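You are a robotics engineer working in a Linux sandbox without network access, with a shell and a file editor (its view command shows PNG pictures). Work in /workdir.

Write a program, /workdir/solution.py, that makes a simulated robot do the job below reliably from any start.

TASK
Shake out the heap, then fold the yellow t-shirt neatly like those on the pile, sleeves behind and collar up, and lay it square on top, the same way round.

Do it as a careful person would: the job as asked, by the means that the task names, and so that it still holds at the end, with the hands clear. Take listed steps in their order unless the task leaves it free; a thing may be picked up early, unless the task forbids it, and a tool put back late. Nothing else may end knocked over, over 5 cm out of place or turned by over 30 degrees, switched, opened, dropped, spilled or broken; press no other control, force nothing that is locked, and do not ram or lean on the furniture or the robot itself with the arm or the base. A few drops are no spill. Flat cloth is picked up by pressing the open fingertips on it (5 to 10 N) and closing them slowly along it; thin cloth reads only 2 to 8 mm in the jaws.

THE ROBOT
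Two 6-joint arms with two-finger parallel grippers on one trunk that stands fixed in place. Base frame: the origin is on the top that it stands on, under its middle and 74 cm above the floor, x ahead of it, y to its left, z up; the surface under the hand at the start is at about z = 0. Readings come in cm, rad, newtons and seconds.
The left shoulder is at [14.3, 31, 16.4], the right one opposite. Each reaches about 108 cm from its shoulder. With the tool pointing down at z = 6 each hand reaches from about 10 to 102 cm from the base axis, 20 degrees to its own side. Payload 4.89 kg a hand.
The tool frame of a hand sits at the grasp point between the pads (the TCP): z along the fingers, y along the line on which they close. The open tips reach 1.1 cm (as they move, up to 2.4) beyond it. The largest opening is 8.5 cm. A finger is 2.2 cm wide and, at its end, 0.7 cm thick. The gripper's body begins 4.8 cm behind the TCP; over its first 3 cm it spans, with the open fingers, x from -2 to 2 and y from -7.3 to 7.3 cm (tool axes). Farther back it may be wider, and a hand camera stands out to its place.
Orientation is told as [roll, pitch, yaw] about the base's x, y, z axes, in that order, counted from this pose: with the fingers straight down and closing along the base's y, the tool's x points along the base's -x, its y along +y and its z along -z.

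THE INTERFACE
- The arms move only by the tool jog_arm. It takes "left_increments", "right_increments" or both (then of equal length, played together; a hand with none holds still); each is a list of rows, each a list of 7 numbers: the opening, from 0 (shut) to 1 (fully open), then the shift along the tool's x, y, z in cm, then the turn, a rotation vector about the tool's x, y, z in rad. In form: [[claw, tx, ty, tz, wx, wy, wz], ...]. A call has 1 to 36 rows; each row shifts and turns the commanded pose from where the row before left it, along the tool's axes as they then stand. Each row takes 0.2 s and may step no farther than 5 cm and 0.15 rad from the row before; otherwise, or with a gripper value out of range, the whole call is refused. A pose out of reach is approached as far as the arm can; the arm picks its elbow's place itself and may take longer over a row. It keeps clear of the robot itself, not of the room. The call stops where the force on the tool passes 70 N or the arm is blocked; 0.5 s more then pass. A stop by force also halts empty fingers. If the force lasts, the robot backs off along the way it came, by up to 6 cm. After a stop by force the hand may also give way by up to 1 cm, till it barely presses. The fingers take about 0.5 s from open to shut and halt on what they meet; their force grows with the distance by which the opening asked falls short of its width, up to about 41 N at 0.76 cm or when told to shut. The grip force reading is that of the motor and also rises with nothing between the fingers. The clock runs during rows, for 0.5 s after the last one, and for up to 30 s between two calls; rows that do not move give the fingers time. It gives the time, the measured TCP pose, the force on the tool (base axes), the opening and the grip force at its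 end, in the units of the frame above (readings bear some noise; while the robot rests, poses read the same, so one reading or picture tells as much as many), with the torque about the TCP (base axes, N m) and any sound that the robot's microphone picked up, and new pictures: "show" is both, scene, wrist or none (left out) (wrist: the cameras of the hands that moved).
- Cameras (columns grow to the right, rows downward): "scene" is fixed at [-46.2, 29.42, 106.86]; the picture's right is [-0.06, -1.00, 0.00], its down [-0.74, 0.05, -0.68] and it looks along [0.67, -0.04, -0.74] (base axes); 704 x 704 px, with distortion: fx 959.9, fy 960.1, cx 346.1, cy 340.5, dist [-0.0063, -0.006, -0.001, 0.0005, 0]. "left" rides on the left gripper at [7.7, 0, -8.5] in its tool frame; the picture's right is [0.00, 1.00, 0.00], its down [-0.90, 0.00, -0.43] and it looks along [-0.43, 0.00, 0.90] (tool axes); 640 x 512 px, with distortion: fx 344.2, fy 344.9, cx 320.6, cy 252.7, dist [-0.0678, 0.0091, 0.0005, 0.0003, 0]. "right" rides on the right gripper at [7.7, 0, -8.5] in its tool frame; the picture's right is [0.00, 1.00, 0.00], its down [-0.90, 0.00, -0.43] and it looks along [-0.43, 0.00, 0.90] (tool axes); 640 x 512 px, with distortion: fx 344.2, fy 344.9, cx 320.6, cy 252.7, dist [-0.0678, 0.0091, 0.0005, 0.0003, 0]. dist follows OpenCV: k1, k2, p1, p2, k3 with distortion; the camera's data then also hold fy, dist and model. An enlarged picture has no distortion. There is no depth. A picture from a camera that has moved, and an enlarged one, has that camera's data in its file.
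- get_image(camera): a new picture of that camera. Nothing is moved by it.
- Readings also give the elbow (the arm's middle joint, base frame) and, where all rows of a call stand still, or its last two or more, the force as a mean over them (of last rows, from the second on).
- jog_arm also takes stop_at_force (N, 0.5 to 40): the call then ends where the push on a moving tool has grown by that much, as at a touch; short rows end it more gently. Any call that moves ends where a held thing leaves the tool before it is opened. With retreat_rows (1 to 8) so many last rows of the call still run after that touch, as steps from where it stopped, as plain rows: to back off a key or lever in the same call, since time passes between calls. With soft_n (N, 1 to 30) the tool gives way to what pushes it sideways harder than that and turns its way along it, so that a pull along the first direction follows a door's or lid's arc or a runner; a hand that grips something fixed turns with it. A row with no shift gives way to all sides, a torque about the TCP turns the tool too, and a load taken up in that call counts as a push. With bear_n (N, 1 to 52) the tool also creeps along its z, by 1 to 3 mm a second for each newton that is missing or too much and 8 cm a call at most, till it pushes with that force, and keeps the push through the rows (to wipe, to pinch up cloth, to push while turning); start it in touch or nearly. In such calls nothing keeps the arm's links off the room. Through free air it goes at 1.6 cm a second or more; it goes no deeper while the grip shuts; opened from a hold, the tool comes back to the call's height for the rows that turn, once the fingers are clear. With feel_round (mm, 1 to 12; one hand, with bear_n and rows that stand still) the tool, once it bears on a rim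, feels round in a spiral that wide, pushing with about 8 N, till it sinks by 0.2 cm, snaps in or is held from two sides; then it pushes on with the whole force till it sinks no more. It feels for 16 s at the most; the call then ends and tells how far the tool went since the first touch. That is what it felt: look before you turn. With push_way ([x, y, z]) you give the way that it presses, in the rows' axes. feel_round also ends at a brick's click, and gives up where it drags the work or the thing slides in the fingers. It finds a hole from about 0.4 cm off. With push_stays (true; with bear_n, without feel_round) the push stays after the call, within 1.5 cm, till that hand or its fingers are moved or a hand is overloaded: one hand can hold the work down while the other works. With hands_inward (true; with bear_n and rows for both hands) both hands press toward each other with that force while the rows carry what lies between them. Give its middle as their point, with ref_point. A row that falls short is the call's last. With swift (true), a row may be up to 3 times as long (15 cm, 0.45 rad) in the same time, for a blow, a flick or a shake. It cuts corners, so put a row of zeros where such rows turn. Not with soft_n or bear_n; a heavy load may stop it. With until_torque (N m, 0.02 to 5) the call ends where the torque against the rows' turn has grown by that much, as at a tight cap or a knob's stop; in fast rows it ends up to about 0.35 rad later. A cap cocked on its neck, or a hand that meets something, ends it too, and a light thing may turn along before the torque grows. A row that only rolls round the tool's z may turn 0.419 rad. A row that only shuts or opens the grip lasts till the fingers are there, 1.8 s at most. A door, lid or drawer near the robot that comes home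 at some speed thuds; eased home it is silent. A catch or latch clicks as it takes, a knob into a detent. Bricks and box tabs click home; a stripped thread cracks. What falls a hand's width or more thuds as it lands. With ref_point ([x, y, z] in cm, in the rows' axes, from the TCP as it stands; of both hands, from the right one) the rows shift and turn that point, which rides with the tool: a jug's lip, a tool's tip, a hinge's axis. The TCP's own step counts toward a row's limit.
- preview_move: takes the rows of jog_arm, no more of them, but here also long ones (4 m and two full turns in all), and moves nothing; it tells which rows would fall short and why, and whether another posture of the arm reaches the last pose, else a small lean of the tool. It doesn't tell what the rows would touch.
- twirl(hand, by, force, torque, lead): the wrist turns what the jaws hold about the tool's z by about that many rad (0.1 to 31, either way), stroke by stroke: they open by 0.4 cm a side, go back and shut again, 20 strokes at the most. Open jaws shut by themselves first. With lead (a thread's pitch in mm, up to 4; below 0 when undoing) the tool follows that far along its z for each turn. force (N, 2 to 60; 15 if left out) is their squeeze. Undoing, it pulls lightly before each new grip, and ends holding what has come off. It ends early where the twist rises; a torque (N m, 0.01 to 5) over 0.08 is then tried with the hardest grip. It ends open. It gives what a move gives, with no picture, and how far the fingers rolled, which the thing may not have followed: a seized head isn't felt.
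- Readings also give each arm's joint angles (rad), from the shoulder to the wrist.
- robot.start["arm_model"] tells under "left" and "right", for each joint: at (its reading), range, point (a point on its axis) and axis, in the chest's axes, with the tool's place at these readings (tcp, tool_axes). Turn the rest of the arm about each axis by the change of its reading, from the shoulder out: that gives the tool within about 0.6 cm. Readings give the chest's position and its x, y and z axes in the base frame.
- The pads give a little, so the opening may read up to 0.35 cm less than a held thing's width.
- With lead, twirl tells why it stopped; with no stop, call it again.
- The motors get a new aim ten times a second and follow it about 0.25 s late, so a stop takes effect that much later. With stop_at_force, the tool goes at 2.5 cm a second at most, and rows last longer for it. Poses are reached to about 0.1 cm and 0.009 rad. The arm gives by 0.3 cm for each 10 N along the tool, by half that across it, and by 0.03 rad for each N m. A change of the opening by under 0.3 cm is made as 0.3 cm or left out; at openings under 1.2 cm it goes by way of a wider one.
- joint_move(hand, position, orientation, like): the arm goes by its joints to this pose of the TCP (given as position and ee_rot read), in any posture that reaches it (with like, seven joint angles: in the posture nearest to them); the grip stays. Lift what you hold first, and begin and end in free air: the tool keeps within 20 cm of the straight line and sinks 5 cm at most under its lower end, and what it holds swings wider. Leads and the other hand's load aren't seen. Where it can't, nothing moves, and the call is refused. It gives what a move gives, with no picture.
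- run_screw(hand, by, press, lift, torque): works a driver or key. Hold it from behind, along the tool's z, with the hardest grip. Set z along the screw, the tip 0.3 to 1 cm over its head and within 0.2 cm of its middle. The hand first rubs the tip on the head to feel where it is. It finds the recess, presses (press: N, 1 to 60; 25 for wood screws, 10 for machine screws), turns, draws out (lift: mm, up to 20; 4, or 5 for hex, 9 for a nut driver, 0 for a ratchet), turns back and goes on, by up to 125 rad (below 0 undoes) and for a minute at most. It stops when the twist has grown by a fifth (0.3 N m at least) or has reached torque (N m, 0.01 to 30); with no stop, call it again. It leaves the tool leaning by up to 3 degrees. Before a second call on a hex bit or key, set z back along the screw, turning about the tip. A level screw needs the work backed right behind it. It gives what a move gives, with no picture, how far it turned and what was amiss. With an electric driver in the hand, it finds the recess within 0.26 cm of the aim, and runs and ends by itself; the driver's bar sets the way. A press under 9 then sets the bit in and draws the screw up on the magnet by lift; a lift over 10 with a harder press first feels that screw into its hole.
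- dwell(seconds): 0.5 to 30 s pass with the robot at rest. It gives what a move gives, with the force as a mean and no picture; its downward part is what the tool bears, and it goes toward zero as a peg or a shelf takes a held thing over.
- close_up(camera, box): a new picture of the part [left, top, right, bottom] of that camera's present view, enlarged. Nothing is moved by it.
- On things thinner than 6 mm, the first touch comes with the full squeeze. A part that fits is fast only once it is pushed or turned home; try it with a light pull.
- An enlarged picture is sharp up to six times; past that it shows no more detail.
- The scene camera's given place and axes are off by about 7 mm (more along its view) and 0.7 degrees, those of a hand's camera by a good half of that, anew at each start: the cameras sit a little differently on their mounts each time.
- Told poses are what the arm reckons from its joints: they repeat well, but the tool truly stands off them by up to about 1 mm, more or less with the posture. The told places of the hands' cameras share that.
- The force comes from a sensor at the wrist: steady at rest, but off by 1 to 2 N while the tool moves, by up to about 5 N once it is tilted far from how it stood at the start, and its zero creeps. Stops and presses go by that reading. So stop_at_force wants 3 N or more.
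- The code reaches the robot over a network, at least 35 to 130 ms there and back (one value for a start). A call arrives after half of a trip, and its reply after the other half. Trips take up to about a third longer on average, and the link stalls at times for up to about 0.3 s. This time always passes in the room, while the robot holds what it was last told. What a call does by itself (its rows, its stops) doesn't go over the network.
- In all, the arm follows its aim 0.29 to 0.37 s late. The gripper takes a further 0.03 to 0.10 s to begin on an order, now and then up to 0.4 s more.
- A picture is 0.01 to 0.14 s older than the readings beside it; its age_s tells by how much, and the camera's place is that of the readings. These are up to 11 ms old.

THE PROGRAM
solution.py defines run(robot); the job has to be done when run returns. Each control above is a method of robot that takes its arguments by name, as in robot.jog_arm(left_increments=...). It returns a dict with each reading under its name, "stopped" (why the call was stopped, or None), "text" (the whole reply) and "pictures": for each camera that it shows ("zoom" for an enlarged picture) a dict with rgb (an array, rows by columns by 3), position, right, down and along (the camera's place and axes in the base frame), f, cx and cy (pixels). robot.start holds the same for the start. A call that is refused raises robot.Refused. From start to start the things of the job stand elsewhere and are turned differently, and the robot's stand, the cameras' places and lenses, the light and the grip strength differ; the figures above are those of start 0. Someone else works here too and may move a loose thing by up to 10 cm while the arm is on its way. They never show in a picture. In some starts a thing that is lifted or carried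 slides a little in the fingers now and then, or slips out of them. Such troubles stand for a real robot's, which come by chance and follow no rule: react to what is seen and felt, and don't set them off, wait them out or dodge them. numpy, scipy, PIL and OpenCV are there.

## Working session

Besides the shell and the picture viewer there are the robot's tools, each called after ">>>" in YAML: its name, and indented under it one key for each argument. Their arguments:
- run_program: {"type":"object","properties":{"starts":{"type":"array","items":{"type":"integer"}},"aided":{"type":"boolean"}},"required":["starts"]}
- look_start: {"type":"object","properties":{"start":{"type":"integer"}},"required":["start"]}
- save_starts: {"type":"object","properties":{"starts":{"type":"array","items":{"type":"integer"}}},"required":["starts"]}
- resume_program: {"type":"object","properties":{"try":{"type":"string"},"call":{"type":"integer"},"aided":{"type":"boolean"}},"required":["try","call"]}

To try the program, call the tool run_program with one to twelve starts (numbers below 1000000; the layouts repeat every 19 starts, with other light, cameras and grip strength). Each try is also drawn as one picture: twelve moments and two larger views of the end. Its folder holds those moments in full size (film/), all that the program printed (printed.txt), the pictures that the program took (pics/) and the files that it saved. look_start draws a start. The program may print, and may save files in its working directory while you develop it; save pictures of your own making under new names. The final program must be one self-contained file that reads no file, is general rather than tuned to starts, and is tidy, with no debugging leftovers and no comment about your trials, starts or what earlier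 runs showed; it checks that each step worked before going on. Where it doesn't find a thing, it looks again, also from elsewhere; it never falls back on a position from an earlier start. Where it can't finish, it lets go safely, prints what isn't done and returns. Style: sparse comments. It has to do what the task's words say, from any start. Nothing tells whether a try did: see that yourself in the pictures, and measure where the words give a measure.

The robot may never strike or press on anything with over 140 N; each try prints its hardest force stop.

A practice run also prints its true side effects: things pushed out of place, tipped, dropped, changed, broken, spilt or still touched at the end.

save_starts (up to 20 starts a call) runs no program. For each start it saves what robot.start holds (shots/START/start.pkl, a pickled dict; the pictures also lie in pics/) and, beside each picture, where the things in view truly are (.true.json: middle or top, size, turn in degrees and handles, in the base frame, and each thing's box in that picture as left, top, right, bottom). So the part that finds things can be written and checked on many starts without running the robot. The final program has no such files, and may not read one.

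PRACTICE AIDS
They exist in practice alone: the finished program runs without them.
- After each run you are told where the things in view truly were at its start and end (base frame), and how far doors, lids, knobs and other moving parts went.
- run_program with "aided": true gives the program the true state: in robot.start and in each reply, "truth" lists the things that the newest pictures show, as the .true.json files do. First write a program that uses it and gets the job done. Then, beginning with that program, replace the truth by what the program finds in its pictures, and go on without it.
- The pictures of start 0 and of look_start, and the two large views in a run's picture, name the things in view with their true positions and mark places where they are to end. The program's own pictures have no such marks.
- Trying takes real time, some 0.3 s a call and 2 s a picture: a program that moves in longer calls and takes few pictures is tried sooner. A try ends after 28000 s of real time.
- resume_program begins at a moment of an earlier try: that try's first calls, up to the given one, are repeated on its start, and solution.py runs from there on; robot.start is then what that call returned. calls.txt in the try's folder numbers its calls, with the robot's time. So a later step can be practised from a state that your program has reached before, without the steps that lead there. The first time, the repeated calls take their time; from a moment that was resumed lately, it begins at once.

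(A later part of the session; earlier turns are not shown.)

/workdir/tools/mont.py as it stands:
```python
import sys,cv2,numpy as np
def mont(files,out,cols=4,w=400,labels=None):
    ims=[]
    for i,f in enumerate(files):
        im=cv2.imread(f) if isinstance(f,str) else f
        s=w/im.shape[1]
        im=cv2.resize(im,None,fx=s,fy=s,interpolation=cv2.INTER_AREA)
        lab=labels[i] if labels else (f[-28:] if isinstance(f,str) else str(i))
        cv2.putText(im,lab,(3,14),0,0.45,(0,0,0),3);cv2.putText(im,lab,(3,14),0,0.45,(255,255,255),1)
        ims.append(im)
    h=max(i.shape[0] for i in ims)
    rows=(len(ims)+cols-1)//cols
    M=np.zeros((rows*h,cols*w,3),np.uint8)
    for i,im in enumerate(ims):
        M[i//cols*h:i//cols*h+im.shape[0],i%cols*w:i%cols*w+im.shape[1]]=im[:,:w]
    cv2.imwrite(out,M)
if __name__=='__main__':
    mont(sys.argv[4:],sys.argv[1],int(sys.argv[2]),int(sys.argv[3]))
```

View /workdir/runs/002_start14/pics/000_scene.png

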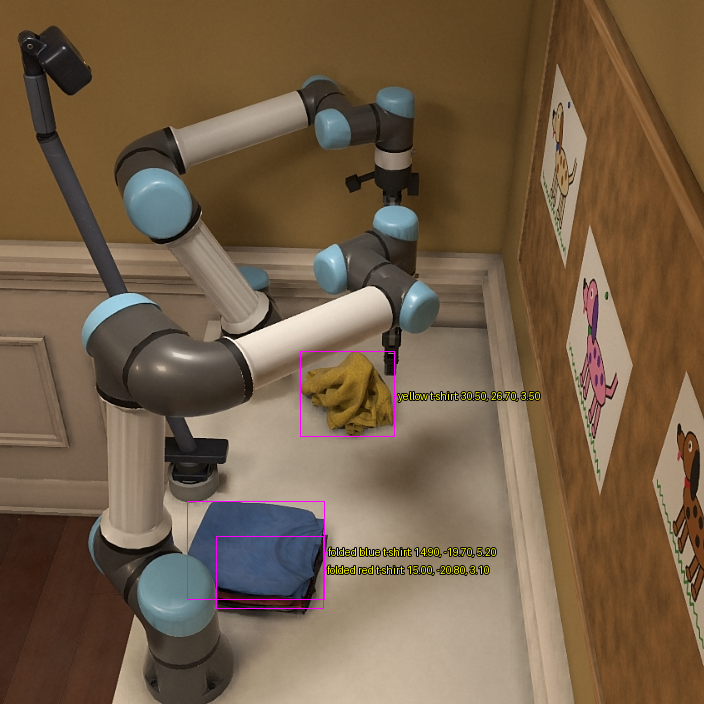

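View /workdir/shots/12/pics/000_scene.png

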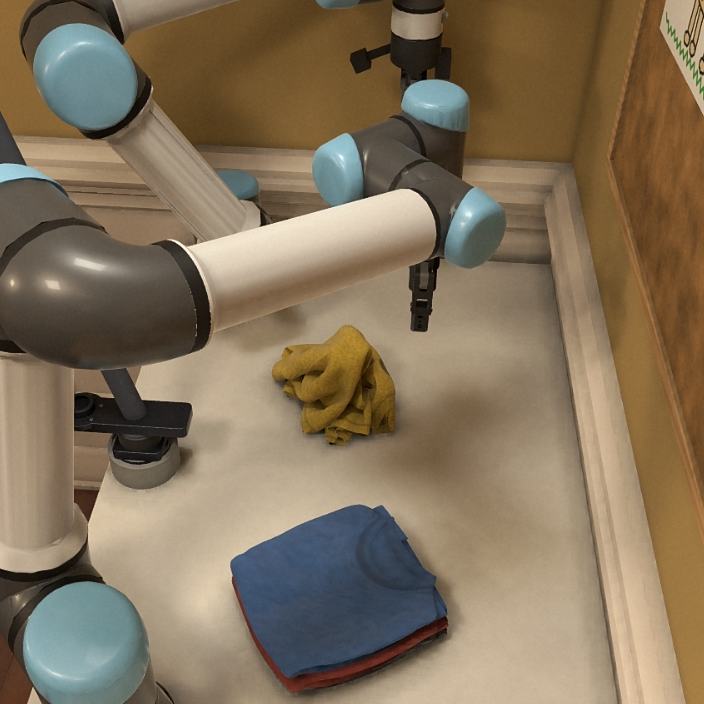

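View /workdir/shots/4/pics/000_scene.png

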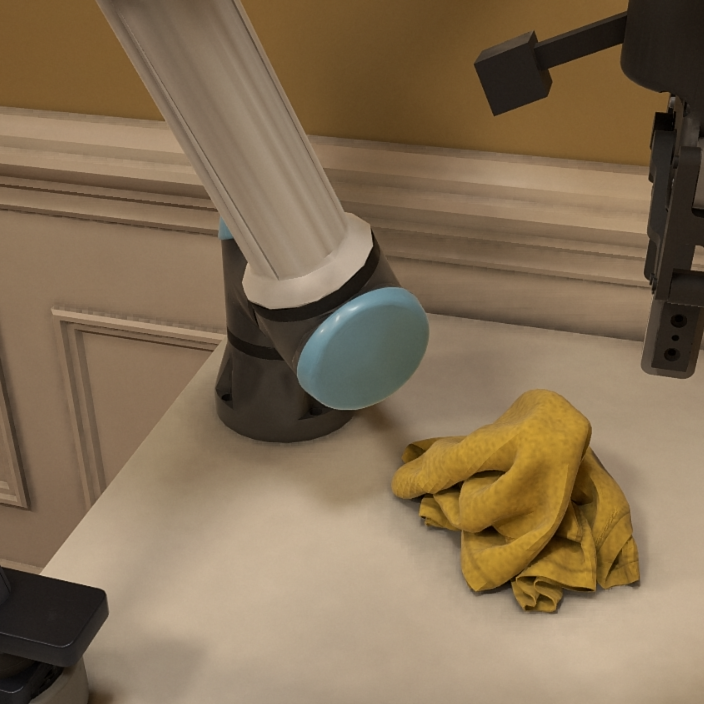

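```bash
cd /workdir; mkdir -p src; cat > src/base.py <<'E'
import numpy as np
import cv2
import pickle, time
from scipy.spatial.transform import Rotation as Rot

DOWN = np.diag([-1.0, 1.0, -1.0])
HANDS = ("left", "right")

def ori(yaw=0.0, pitch=0.0, roll=0.0):
    return Rot.from_euler("xyz", [roll, pitch, yaw], degrees=True).as_matrix() @ DOWN

def V(*a):
    return np.array(a, float)

class Bot:
    def __init__(s, robot):
        s.r = robot
        s.last = robot.start
        s.claw = {h: 1.0 if s.last[h + "_width"] > 8 else (0.0 if s.last[h + "_width"] < 1.2 else s.last[h + "_width"] / 8.5) for h in HANDS}
        s.n = 0
    def pos(s, h): return np.array(s.last[h + "_position"], float)
    def rot(s, h): return Rot.from_euler("xyz", s.last[h + "_ee_rot"]).as_matrix() @ DOWN
    def play(s, paths, **kw):
        n = max(len(p) for p in paths.values())
        for i in range(0, n, 36):
            args = {}
            for h, path in paths.items():
                path = path + [path[-1]] * (n - len(path))
                p, R = (s.pos(h), s.rot(h)) if i == 0 else path[i-1][:2]
                rows = []
                for q, Q, c in path[i:i + 36]:
                    rows.append([float(c), *map(float, R.T @ (q - p)), *map(float, Rot.from_matrix(R.T @ Q).as_rotvec())])
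                    p, R = q, Q
                    s.claw[h] = c
                args[h + "_increments"] = rows
            s.last = s.r.jog_arm(**args, **kw)
            if s.last["stopped"]:
                print("stopped:", s.last["stopped"])
                break
        return s.last
    def move(s, step=4.5, turn=0.14, **kw):
        goals = {h: kw.pop(h) for h in HANDS if h in kw}
        n = 1
        G = {}
        for h, g in goals.items():
            g = list(g) + [None] * (3 - len(g))
            q = s.pos(h) if g[0] is None else np.array(g[0], float)
            Q = s.rot(h) if g[1] is None else g[1]
            c = s.claw[h] if g[2] is None else g[2]
            w = Rot.from_matrix(Q @ s.rot(h).T).as_rotvec()
            n = max(n, int(np.ceil(np.linalg.norm(q - s.pos(h)) / step)), int(np.ceil(np.linalg.norm(w) / turn)))
            G[h] = (q, w, c)
        paths = {h: [(s.pos(h) + (q - s.pos(h)) * k / n, Rot.from_rotvec(w * k / n).as_matrix() @ s.rot(h), c) for k in range(1, n + 1)] for h, (q, w, c) in G.items()}
        return s.play(paths, **kw)
    def pic(s, cam, name, box=None):
        r = s.r.close_up(camera=cam, box=[int(b) for b in box]) if box is not None else s.r.get_image(camera=cam)
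        p = r["pictures"]["zoom" if box is not None else cam]
        pickle.dump(dict(p, truth=r.get("truth")), open(name + ".pkl", "wb"))
        cv2.imwrite(name + ".png", p["rgb"][..., ::-1])
        return p
    def say(s, tag=""):
        L = s.last
        print(tag, "t", L["time_s"], *[f"| {h[0]} {L[h+'_position']} rot {L[h+'_ee_rot']} F {L[h+'_force']} w {L[h+'_width']} g {L[h+'_finger_force']}" for h in HANDS])
E
cat > tools/mk.sh <<'E'
#!/bin/bash
cd /workdir; cat "$@" > solution.py; python3 -m py_compile solution.py
E
chmod +x tools/mk.sh
cat > src/e1.py <<'E'

def run(robot):
    b = Bot(robot)
    t0=time.time()
    print(robot.start.get("truth"))
    b.move(left=([35, 35, 55], ori(0, 20)), right=([35, -30, 55], ori(0, 20)))
    b.say(); print(b.last["text"]); print(time.time()-t0)
    b.pic("left", "a_left"); b.pic("right", "a_right")
    b.move(left=([35, 30, 25], ori(0, 20)), right=([35, -20, 25], ori(0, 20)))
    b.say()
    b.pic("left", "b_left"); b.pic("right", "b_right")
    p=b.pic("left", "c_left", [160,50,480,370]); print({k:v for k,v in p.items() if k!='rgb'}, p['rgb'].shape)
    p=b.pic("right", "c_right", [120,50,520,370]); print({k:v for k,v in p.items() if k!='rgb'}, p['rgb'].shape)
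    print(time.time()-t0)
E
tools/mk.sh src/base.py src/e1.py
```

```text
(no output)
```

>>> run_program:
  starts: [14]
  aided: true

```text
start 14: the program ran to its end; ended at 6 s after 8 calls; force stops 0; side effects: none; picture: runs/003_start14/film.png
truly, at the start (base frame, cm): yellow t-shirt middle [30.5, 26.7, 3.5], its own corners (two of the hem, then the upper outer ends) [[22.4, 27.7, 0.2], [30.2, 29.0, 0.1], [31.4, 16.7, 0.1], [24.9, 34.4, 0.3]], the middle of its top edge [39.3, 20.8, 0.2], 17% lying open; folded blue t-shirt middle [14.9, -19.7, 5.2], turned -96.0 degrees; folded red t-shirt middle [15.0, -20.8, 3.1], turned -95.0 degrees
truly, at the end (base frame, cm): yellow t-shirt middle [30.5, 26.7, 3.5], its own corners (two of the hem, then the upper outer ends) [[22.4, 27.7, 0.2], [30.2, 29.0, 0.1], [31.4, 16.7, 0.1], [24.9, 34.4, 0.3]], the middle of its top edge [39.3, 20.8, 0.2], 17% lying open; folded blue t-shirt middle [14.9, -19.7, 5.2], turned -96.0 degrees; folded red t-shirt middle [15.0, -20.8, 3.1], turned -95.0 degrees; folded grey t-shirt middle [15.6, -20.4, 1.0], turned -97.0 degrees
[{'name': 'yellow t-shirt', 'centre': [30.5, 26.7, 3.5], 'corners': [[20.1, 34.2, 0.4], [27.0, 16.8, 0.6], [40.3, 19.6, 0.7], [34.9, 34.9, 1.0]], 'top_z': 12.8, 'own_corners': [[22.4, 27.7, 0.2], [30.2, 29.0, 0.1], [31.4, 16.7, 0.1], [24.9, 34.4, 0.3]], 'lies_open': 0.17, 'neck': [39.3, 20.8, 0.2]}, {'name': 'folded blue t-shirt', 'centre': [14.9, -19.7, 5.2], 'size': [21.5, 24.4, 2.1], 'yaw': -96.0, 'tilt': 0, 'foot_top_z': [4.1, 6.2]}, {'name': 'folded red t-shirt', 'centre': [15.0, -20.8, 3.1], 'size': [21.5, 24.4, 2.1], 'yaw': -95.0, 'tilt': 0, 'foot_top_z': [1.9, 4.3]}]
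 t 2.9 | l [34.98, 35.01, 54.95] rot [0.0, 0.346, -0.005] F [0.4, 0.1, 0.3] w 8.51 g 0.0 | r [34.98, -29.99, 54.96] rot [0.002, 0.347, 0.0] F [0.4, -0.1, -0.1] w 8.51 g 0.1
time_s: 2.9
left_position: [34.98, 35.01, 54.95]
left_ee_rot: [0.0, 0.346, -0.005]
left_force: [0.4, 0.1, 0.3]
left_wrist_torque: [-0.02, 0.02, -0.02]
left_width: 8.51
left_finger_force: 0.0
left_joint angles: [-0.176, -0.143, 0.0, 1.1, 0.616, 1.63, -0.169]
left_elbow: [0.09, 40.22, 58.5]
right_position: [34.98, -29.99, 54.96]
right_ee_rot: [0.002, 0.347, 0.0]
right_force: [0.4, -0.1, -0.1]
right_wrist_torque: [-0.05, 0.11, 0.0]
right_width: 8.51
right_finger_force: 0.1
right_joint angles: [-0.038, -0.113, 0.0, 1.073, 0.613, 1.583, -0.037]
right_elbow: [1.2, -41.1, 58.62]
left joints allow a turn about the tool's z of: [2.793, -3.142]
right joints allow a turn about the tool's z of: [2.967, -2.967]
chest position: [-0.01, -0.01, 16.39]
chest axes: [[1.0, -0.0001, 0.0], [0.0001, 1.0, 0.0], [0.0, 0.0, 1.0]]
3.37359881401062
 t 5.7 | l [34.9, 29.99, 25.07] rot [0.0, 0.353, 0.005] F [0.8, 0.2, 0.3] w 8.51 g 0.1 | r [34.94, -20.05, 25.07] rot [-0.003, 0.355, 0.002] F [1.0, 0.1, -0.1] w 8.51 g 0.0
{'position': array([30.5 , 29.95, 35.64]), 'right': array([-0.0046,  1.    , -0.0014]), 'down': array([0.9955, 0.0047, 0.0949]), 'along': array([ 0.0949, -0.001 , -0.9955]), 'f': 533.6, 'cx': 321.1, 'cy': 326.4, 'age_s': 0.088} (512, 640, 3)
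{'position': array([ 30.66, -20.09,  35.51]), 'right': array([-9.0e-04,  1.0e+00, -1.8e-03]), 'down': array([0.9956, 0.0011, 0.0939]), 'along': array([ 0.0939, -0.0016, -0.9956]), 'f': 525.2, 'cx': 321.2, 'cy': 325.8, 'age_s': 0.079} (512, 640, 3)
13.401570081710815
```

```bash
ls /workdir/runs /workdir/runs/*
```

```text
/workdir/runs:
002_start14
003_start14

/workdir/runs/002_start14:
pics

/workdir/runs/003_start14:
a_left.pkl
a_left.png
a_right.pkl
a_right.png
b_left.pkl
b_left.png
b_right.pkl
b_right.png
c_left.pkl
c_left.png
c_right.pkl
c_right.png
calls.txt
film
film.png
pics
printed.txt
solution.py
```

```bash
cd /workdir; R=runs/003_start14; python3 tools/mont.py view/m.png 2 640 $R/{a,b,c}_{left,right}.png; ls $R/film $R/pics; cat $R/calls.txt
```

```text
runs/003_start14/film:
00_0s.png
01_0s.png
02_0s.png
03_6s.png
04_6s.png
05_6s.png
06_6s.png
07_6s.png
08_6s.png
09_6s.png
10_6s.png
11_6s.png

runs/003_start14/pics:
000_left.json
000_left.png
000_right.json
000_right.png
000_scene.json
000_scene.png
002_left.json
002_left.png
003_right.json
003_right.png
006_left.json
006_left.png
007_right.json
007_right.png
008_zoom.json
008_zoom.png
009_zoom.json
009_zoom.png
1 2.9 s jog_arm
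2 3.0 s get_image
3 3.2 s get_image
4 5.7 s jog_arm
5 5.8 s get_image
6 6.0 s get_image
7 6.1 s close_up
8 6.3 s close_up
```

View /workdir/view/m.png

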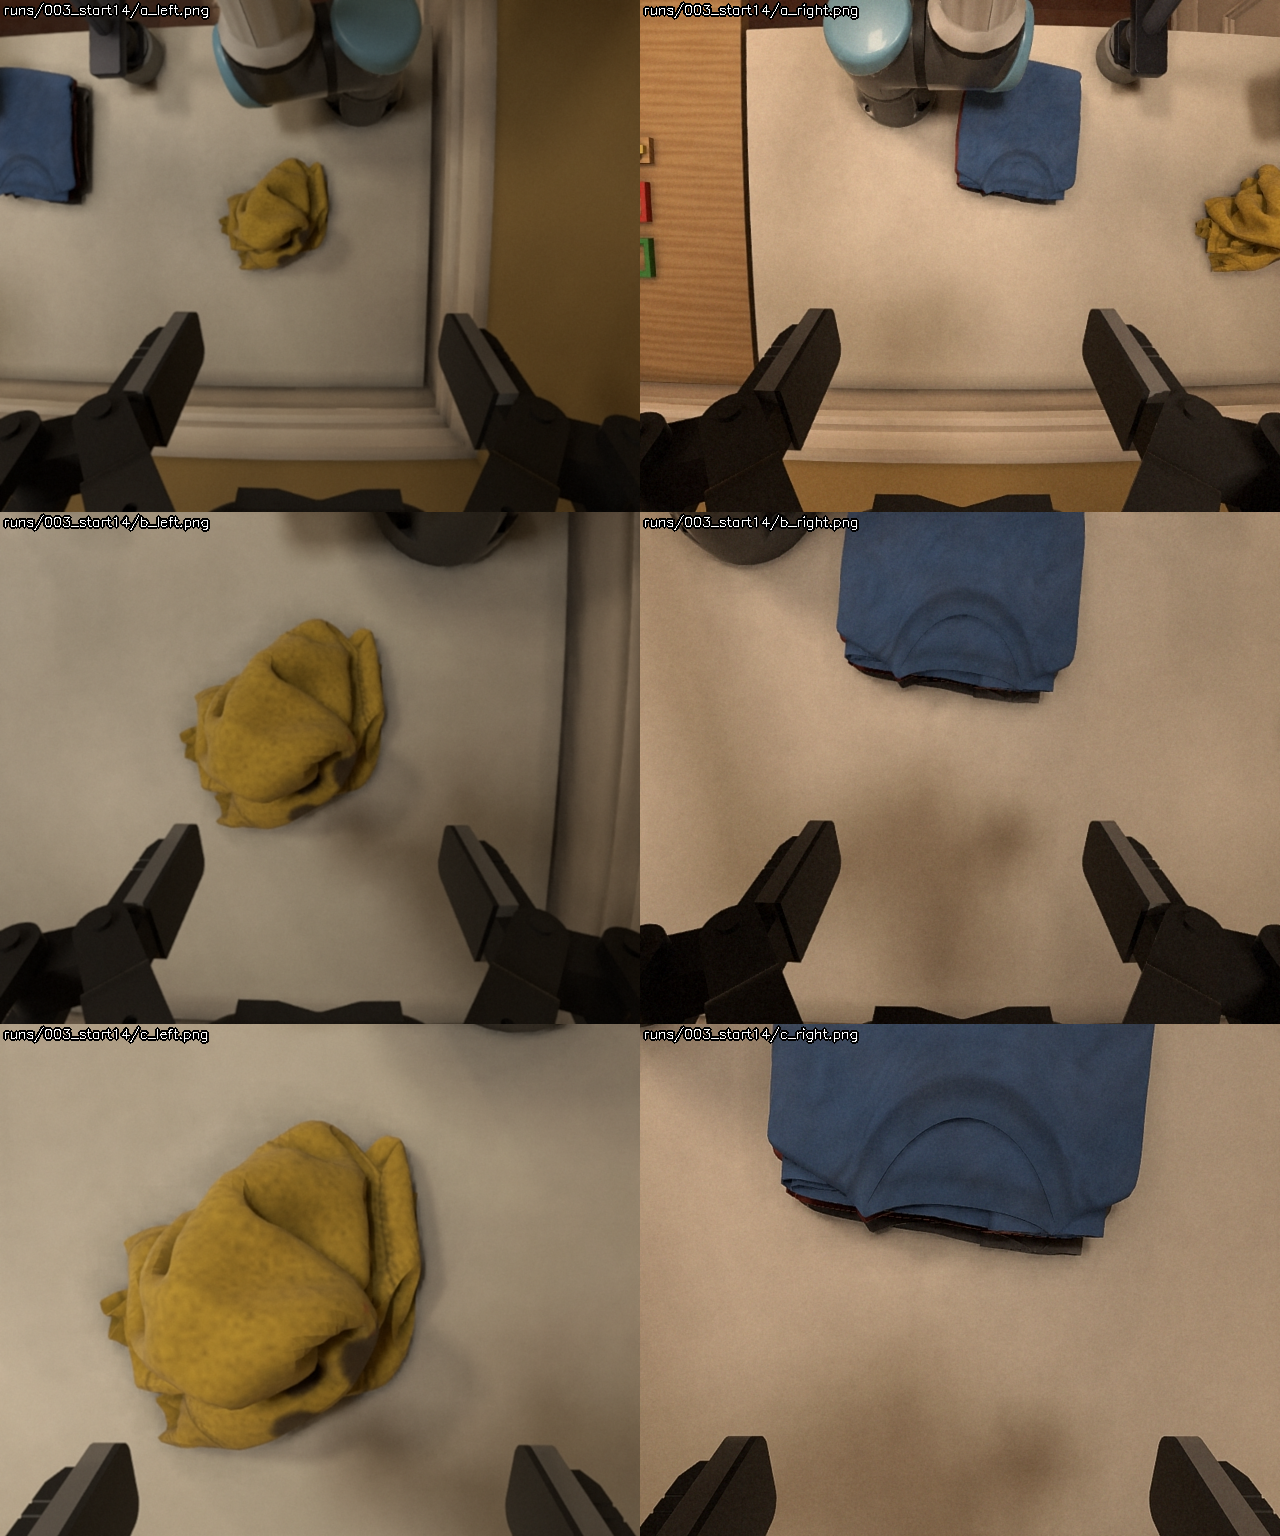

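View /workdir/runs/003_start14/film.png

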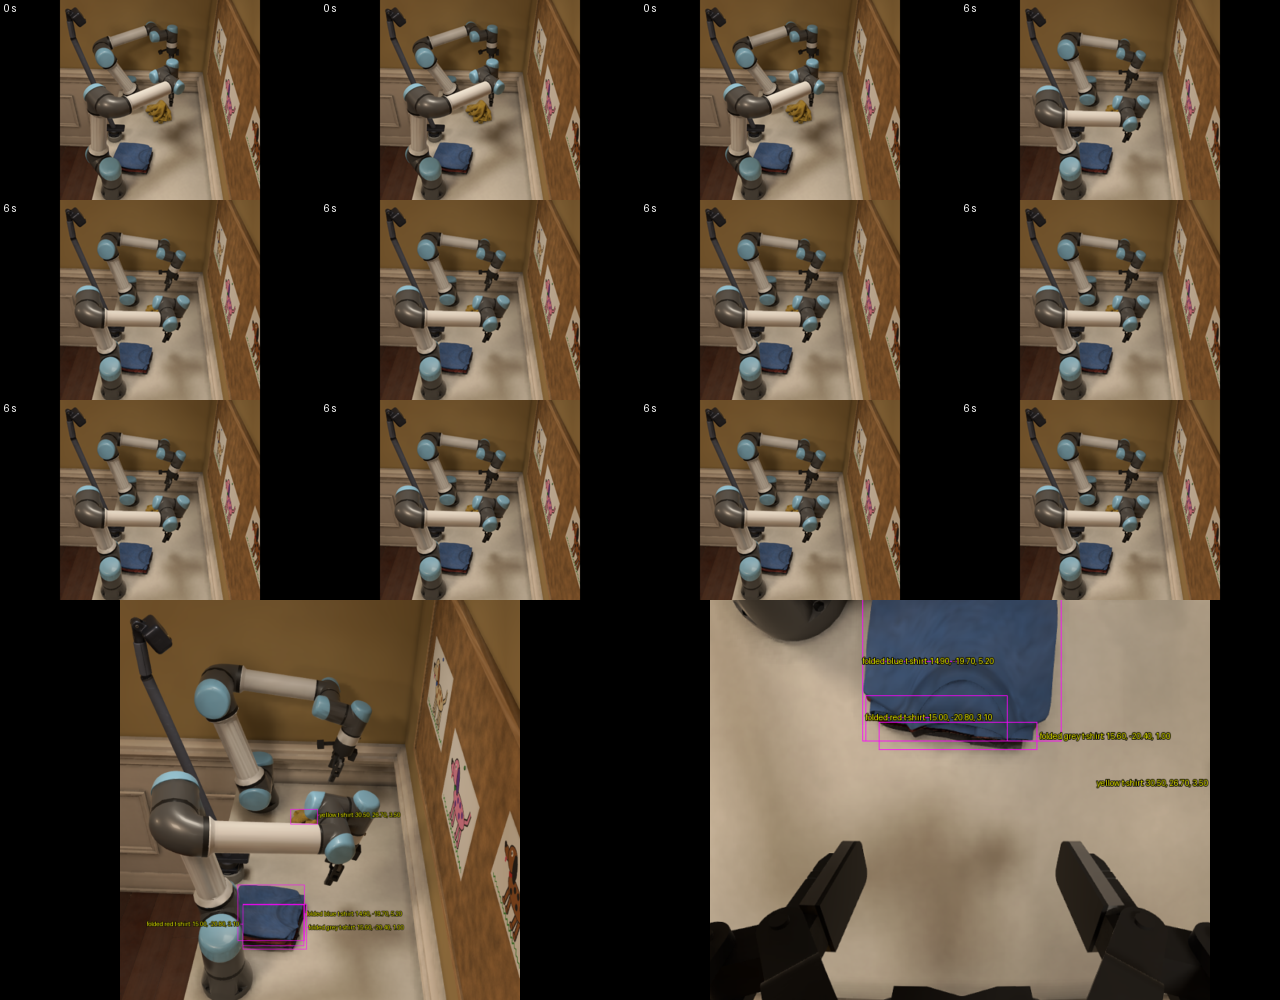

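```bash
cd /workdir; cat > tools/geo.py <<'E'
import numpy as np, cv2, pickle, json
def project(p, X):
    d = np.asarray(X,float) - np.asarray(p["position"])
    z = d @ np.asarray(p["along"])
    z = np.where(z>1e-3,z,np.nan)
    x, y = d @ np.asarray(p["right"]) / z, d @ np.asarray(p["down"]) / z
    if p.get("dist") is not None:
        k1, k2, p1, p2, k3 = p["dist"]
        r = x*x + y*y
        g = 1 + k1*r + k2*r*r + k3*r**3
        x, y = x*g + 2*p1*x*y + p2*(r + 2*x*x), y*g + p1*(r + 2*y*y) + 2*p2*x*y
    return np.stack([p["cx"] + p["f"]*x, p["cy"] + p.get("fy", p["f"])*y], -1)
def ortho(p, x0=-15,x1=80,y0=-80,y1=90,res=4,z=0,grid=True):
    xs=x1-np.arange(int((x1-x0)*res))/res; ys=y1-np.arange(int((y1-y0)*res))/res
    X=np.stack(np.broadcast_arrays(xs[:,None],ys[None,:],float(z)),-1)
    uv=np.nan_to_num(project(p,X),nan=-1e4).astype(np.float32)
    im=cv2.remap(np.ascontiguousarray(p['rgb'][...,::-1]),uv[...,0],uv[...,1],cv2.INTER_LINEAR)
    return drawgrid(im,x0,x1,y0,y1,res) if grid else im
def drawgrid(im,x0,x1,y0,y1,res):
    im=im.copy()
    for x in range(int(np.ceil(x0/10))*10,int(x1),10):
        for y in range(int(np.ceil(y0/10))*10,int(y1),10):
            cv2.drawMarker(im,(int((y1-y)*res),int((x1-x)*res)),(255,255,0),cv2.MARKER_CROSS,5)
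        cv2.putText(im,str(x),(0,int((x1-x)*res)+4),0,0.35,(255,255,0))
    for y in range(int(np.ceil(y0/10))*10,int(y1),10):
        cv2.putText(im,str(y),(int((y1-y)*res)-8,im.shape[0]-3),0,0.35,(255,255,0))
    return im
def load(f):
    if f.endswith('.pkl'): return pickle.load(open(f,'rb'))
    p=json.load(open(f[:-4]+'.json')); p['rgb']=cv2.imread(f)[...,::-1].copy()
    for k in ('position','right','down','along'): p[k]=np.array(p[k])
    return p
E
cat > /tmp/a.py <<'E'
import sys; sys.path.insert(0,'tools')
from geo import *; from mont import mont
ims=[]
for i in range(19):
    P=pickle.load(open(f'shots/{i}/start.pkl','rb'))['pictures']
    a=ortho(P['left'],10,85,-40,100,3.3,grid=False); b=ortho(P['right'],10,85,-40,100,3.3,grid=False)
    h=int((100-25)*3.3)
    a[:,h:]=b[:,h:]
    ims.append(drawgrid(a,10,85,-40,100,3.3))
mont(ims,'view/m.png',4,462)
a=ortho(load('runs/003_start14/a_left.pkl'),res=5);b=ortho(load('runs/003_start14/a_right.pkl'),res=5)
mont([a,b],'view/m2.png',1,850)
E
python3 /tmp/a.py
```

```text
(no output)
```

View /workdir/view/m.png

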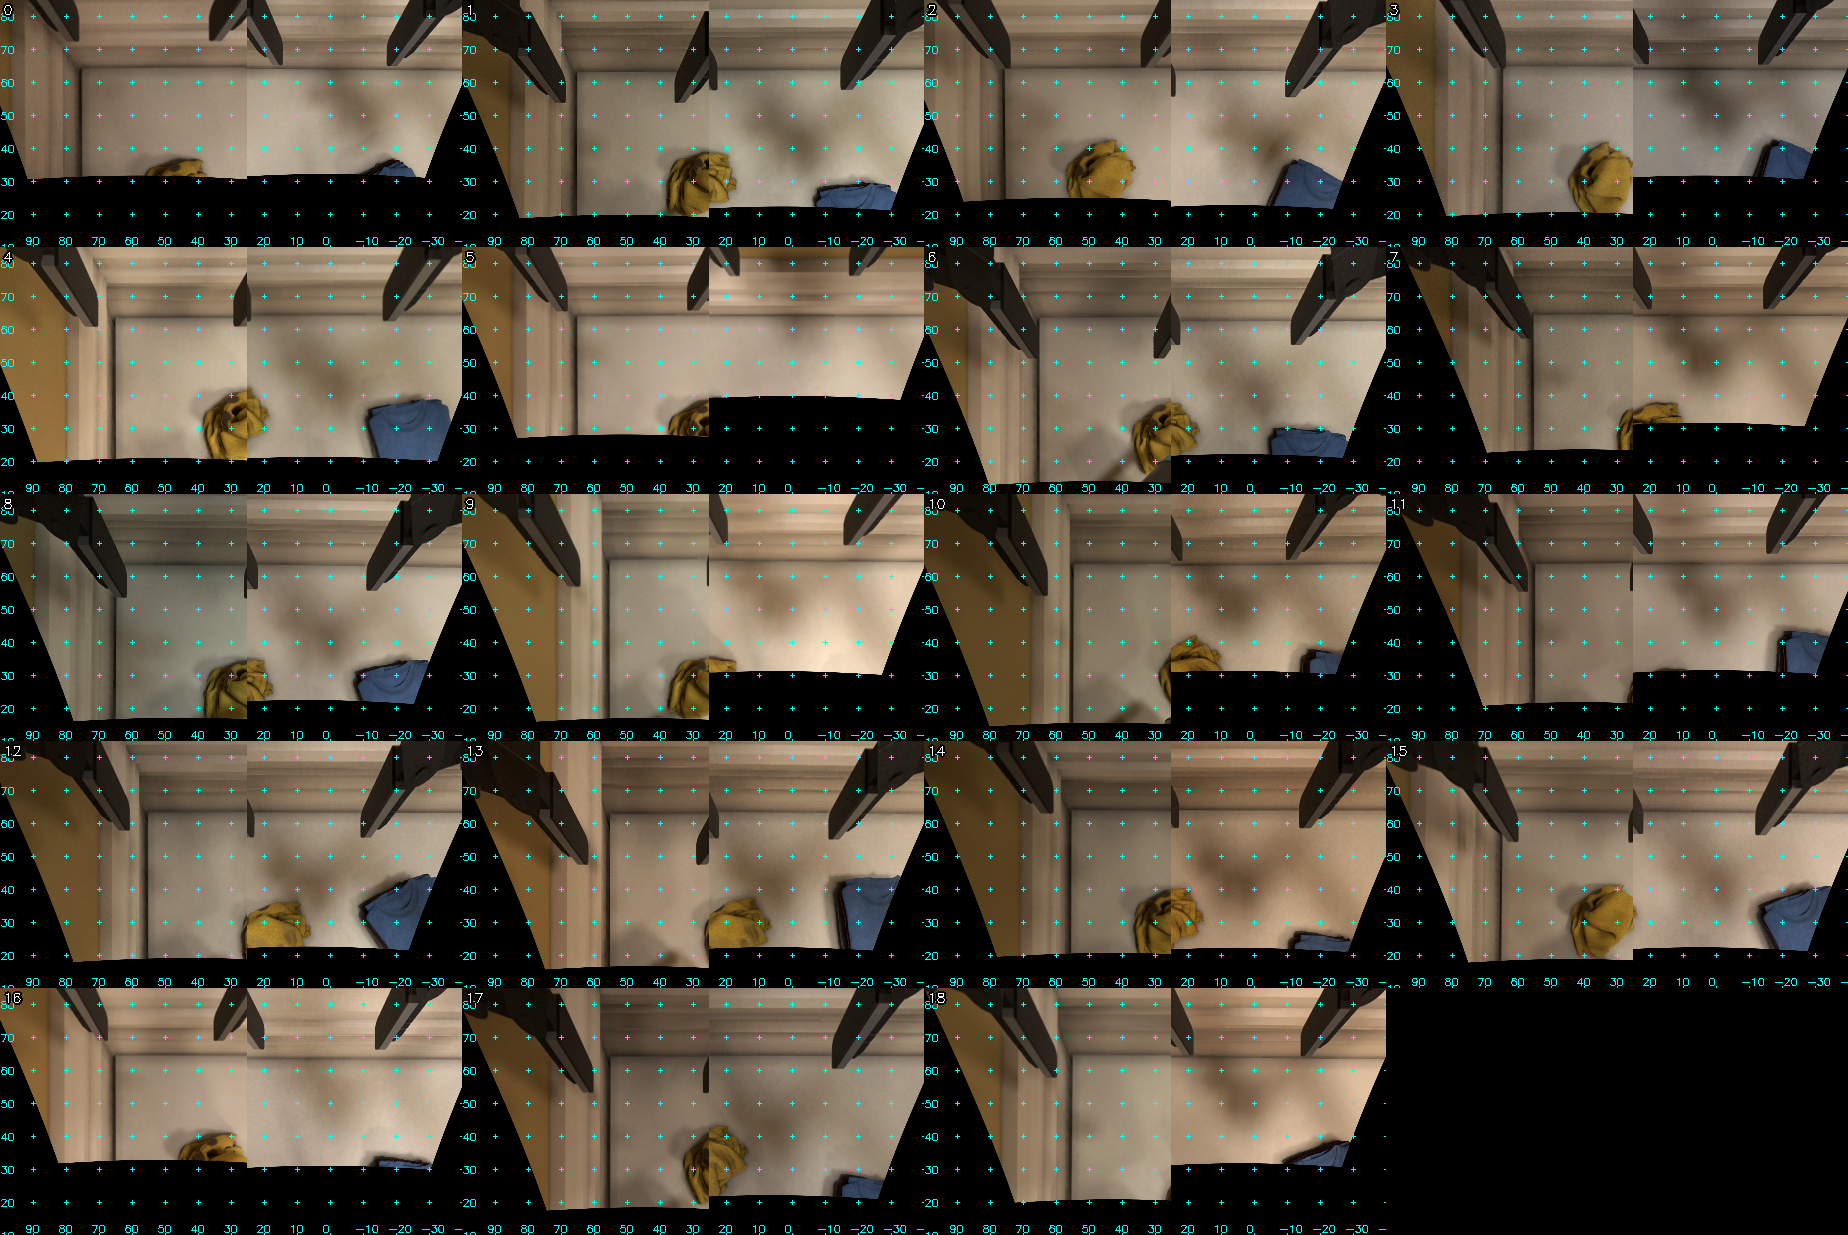

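View /workdir/view/m2.png

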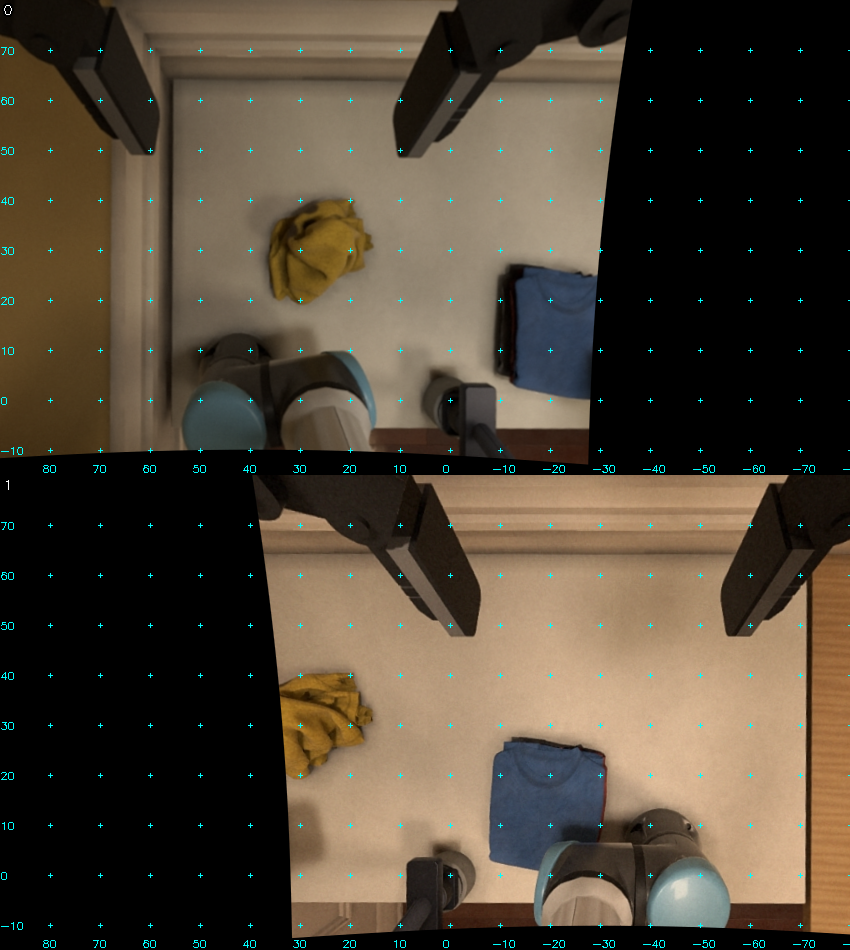

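```bash
cd /workdir; cat >> src/base.py <<'E'

def shirt(b):
    for t in b.last.get("truth") or []:
        if t["name"].startswith("yellow"): return t

def look_rot(along, up=(0,0,1)):
    a = np.array(along, float); a /= np.linalg.norm(a)
    r = np.cross(a, up); r /= np.linalg.norm(r)
    d = np.cross(a, r)
    C = np.array([[0, 1, 0], [-0.9026, 0, -0.4305], [-0.4305, 0, 0.9026]])
    return np.stack([r, d, a], 1) @ C

def pinch(b, h, xy, R, z0=3.5, force=7, n=10, w0=1.0):
    b.move(**{h: ([xy[0], xy[1], z0], R, w0)})
    p = b.pos(h)
    b.play({h: [(p, R, w0)] * 4}, bear_n=force)
    b.say("pressed")
    p = b.pos(h)
    b.play({h: [(p, R, w0 * (1 - k / n)) for k in range(1, n + 1)] + [(p, R, 0)] * 2}, bear_n=force)
    b.say("pinched")
E
cat > src/e2.py <<'E'

def run(robot):
    b = Bot(robot)
    t0=time.time()
    T=shirt(b)
    c=np.array(T["centre"])
    b.move(left=([c[0], c[1], 20], ori(0, 0)), right=([35, -30, 35], ori(0, 0)))
    b.move(left=([c[0], c[1], 7], ori(0, 0)),step=2); b.say("down")
    b.pic("left","a")
    p=b.pos("left")
    b.play({"left":[(p,ori(),1-k/6) for k in range(1,7)]+[(p,ori(),0)]*2}); b.say("shut")
    b.pic("left","b")
    print(time.time()-t0)
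    b.move(left=([35, 20, 65], ori(0, 0)),step=3); b.say("up")
    print(time.time()-t0)
    b.move(right=([35,-30,35], ori(90,-60)))
    b.say()
    b.pic("right","c"); b.pic("scene","d"); b.pic("left","e")
    b.last=robot.dwell(seconds=2); b.say()
    print(shirt(b))
    for k,yaw in enumerate((-60,-120)):
        b.move(left=(None, ori(yaw, 0))); b.say("turn")
        b.pic("right",f"f{k}")
    print(time.time()-t0)
E
tools/mk.sh src/base.py src/e2.py
```

```text
(no output)
```

>>> run_program:
  starts: [14]
  aided: true

```text
start 14: the program ran to its end; ended at 26 s after 15 calls; force stops 0; side effects: paint tee is still touched; picture: runs/004_start14/film.png
truly, at the start (base frame, cm): yellow t-shirt middle [30.5, 26.7, 3.5], its own corners (two of the hem, then the upper outer ends) [[22.4, 27.7, 0.2], [30.2, 29.0, 0.1], [31.4, 16.7, 0.1], [24.9, 34.4, 0.3]], the middle of its top edge [39.3, 20.8, 0.2], 17% lying open; folded blue t-shirt middle [14.9, -19.7, 5.2], turned -96.0 degrees; folded red t-shirt middle [15.0, -20.8, 3.1], turned -95.0 degrees
truly, at the end (base frame, cm): yellow t-shirt middle [35.3, 20.8, 52.8], its own corners (two of the hem, then the upper outer ends) [[33.0, 25.2, 42.3], [38.2, 23.1, 51.7], [30.1, 18.2, 43.6], [40.9, 27.1, 35.4]], the middle of its top edge [28.9, 12.9, 44.9], 12% lying open; folded blue t-shirt middle [14.9, -19.7, 5.2], turned -96.0 degrees; folded red t-shirt middle [15.0, -20.8, 3.1], turned -95.0 degrees; folded grey t-shirt middle [15.6, -20.4, 1.0], turned -97.0 degrees
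down t 4.6 | l [30.55, 26.68, 7.07] rot [0.0, 0.002, -0.002] F [0.5, -0.1, 1.2] w 8.51 g 0.6 | r [34.92, -29.96, 34.93] rot [0.0, 0.0, 0.0] F [0.2, 0.0, -0.7] w 8.51 g 0.0
shut t 9.2 | l [30.59, 26.66, 7.11] rot [0.0, -0.005, 0.004] F [0.4, -0.1, 0.9] w 1.07 g 27.2 | r [34.92, -29.96, 34.93] rot [0.0, 0.0, 0.0] F [0.2, 0.1, -0.4] w 8.51 g 0.1
63.517319679260254
up t 14.2 | l [34.9, 20.25, 64.86] rot [0.0, -0.005, 0.004] F [0.3, 0.5, -1.2] w 1.07 g 26.9 | r [34.92, -29.97, 34.93] rot [0.0, 0.0, 0.0] F [0.0, 0.3, -0.5] w 8.51 g 0.1
113.85028266906738
 t 17.8 | l [34.91, 20.24, 64.86] rot [0.0, -0.005, 0.004] F [0.2, 0.6, -1.0] w 1.07 g 26.9 | r [35.12, -30.04, 34.96] rot [-0.009, -1.049, 1.578] F [-0.7, 0.8, 0.0] w 8.51 g 0.1
 t 20.9 | l [34.91, 20.24, 64.86] rot [0.0, -0.005, 0.004] F [0.3, 0.3, -1.2] w 1.07 g 26.4 | r [35.12, -30.04, 34.96] rot [-0.007, -1.049, 1.577] F [-0.8, 0.6, -0.2] w 8.51 g 0.0
{'name': 'yellow t-shirt', 'centre': [34.3, 20.4, 53.1], 'corners': [[25.1, 22.5, 36.0], [25.6, 13.7, 50.9], [43.6, 16.6, 45.8], [39.2, 26.1, 41.7]], 'top_z': 67.4, 'own_corners': [[30.7, 16.4, 42.6], [30.8, 22.1, 51.9], [39.0, 16.6, 44.2], [26.4, 23.1, 35.6]], 'lies_open': 0.13, 'neck': [44.0, 17.3, 45.6]}
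turn t 23.3 | l [34.93, 20.24, 64.88] rot [-0.005, -0.002, -1.049] F [0.4, 0.2, -0.8] w 1.04 g 27.1 | r [35.12, -30.03, 34.96] rot [-0.007, -1.049, 1.577] F [-0.5, 0.6, 0.0] w 8.51 g 0.1
turn t 25.9 | l [34.93, 20.24, 64.87] rot [0.0, -0.003, -2.094] F [0.5, 0.4, -0.4] w 1.0 g 25.7 | r [35.12, -30.03, 34.96] rot [-0.007, -1.049, 1.577] F [-0.5, 0.6, 0.0] w 8.51 g 0.1
214.1620306968689
```

```bash
cd /workdir; R=$(ls -d runs/* | tail -1); python3 tools/mont.py view/m.png 3 600 $R/{a,b,c,d,e,f0,f1}.png
```

```text
(no output)
```

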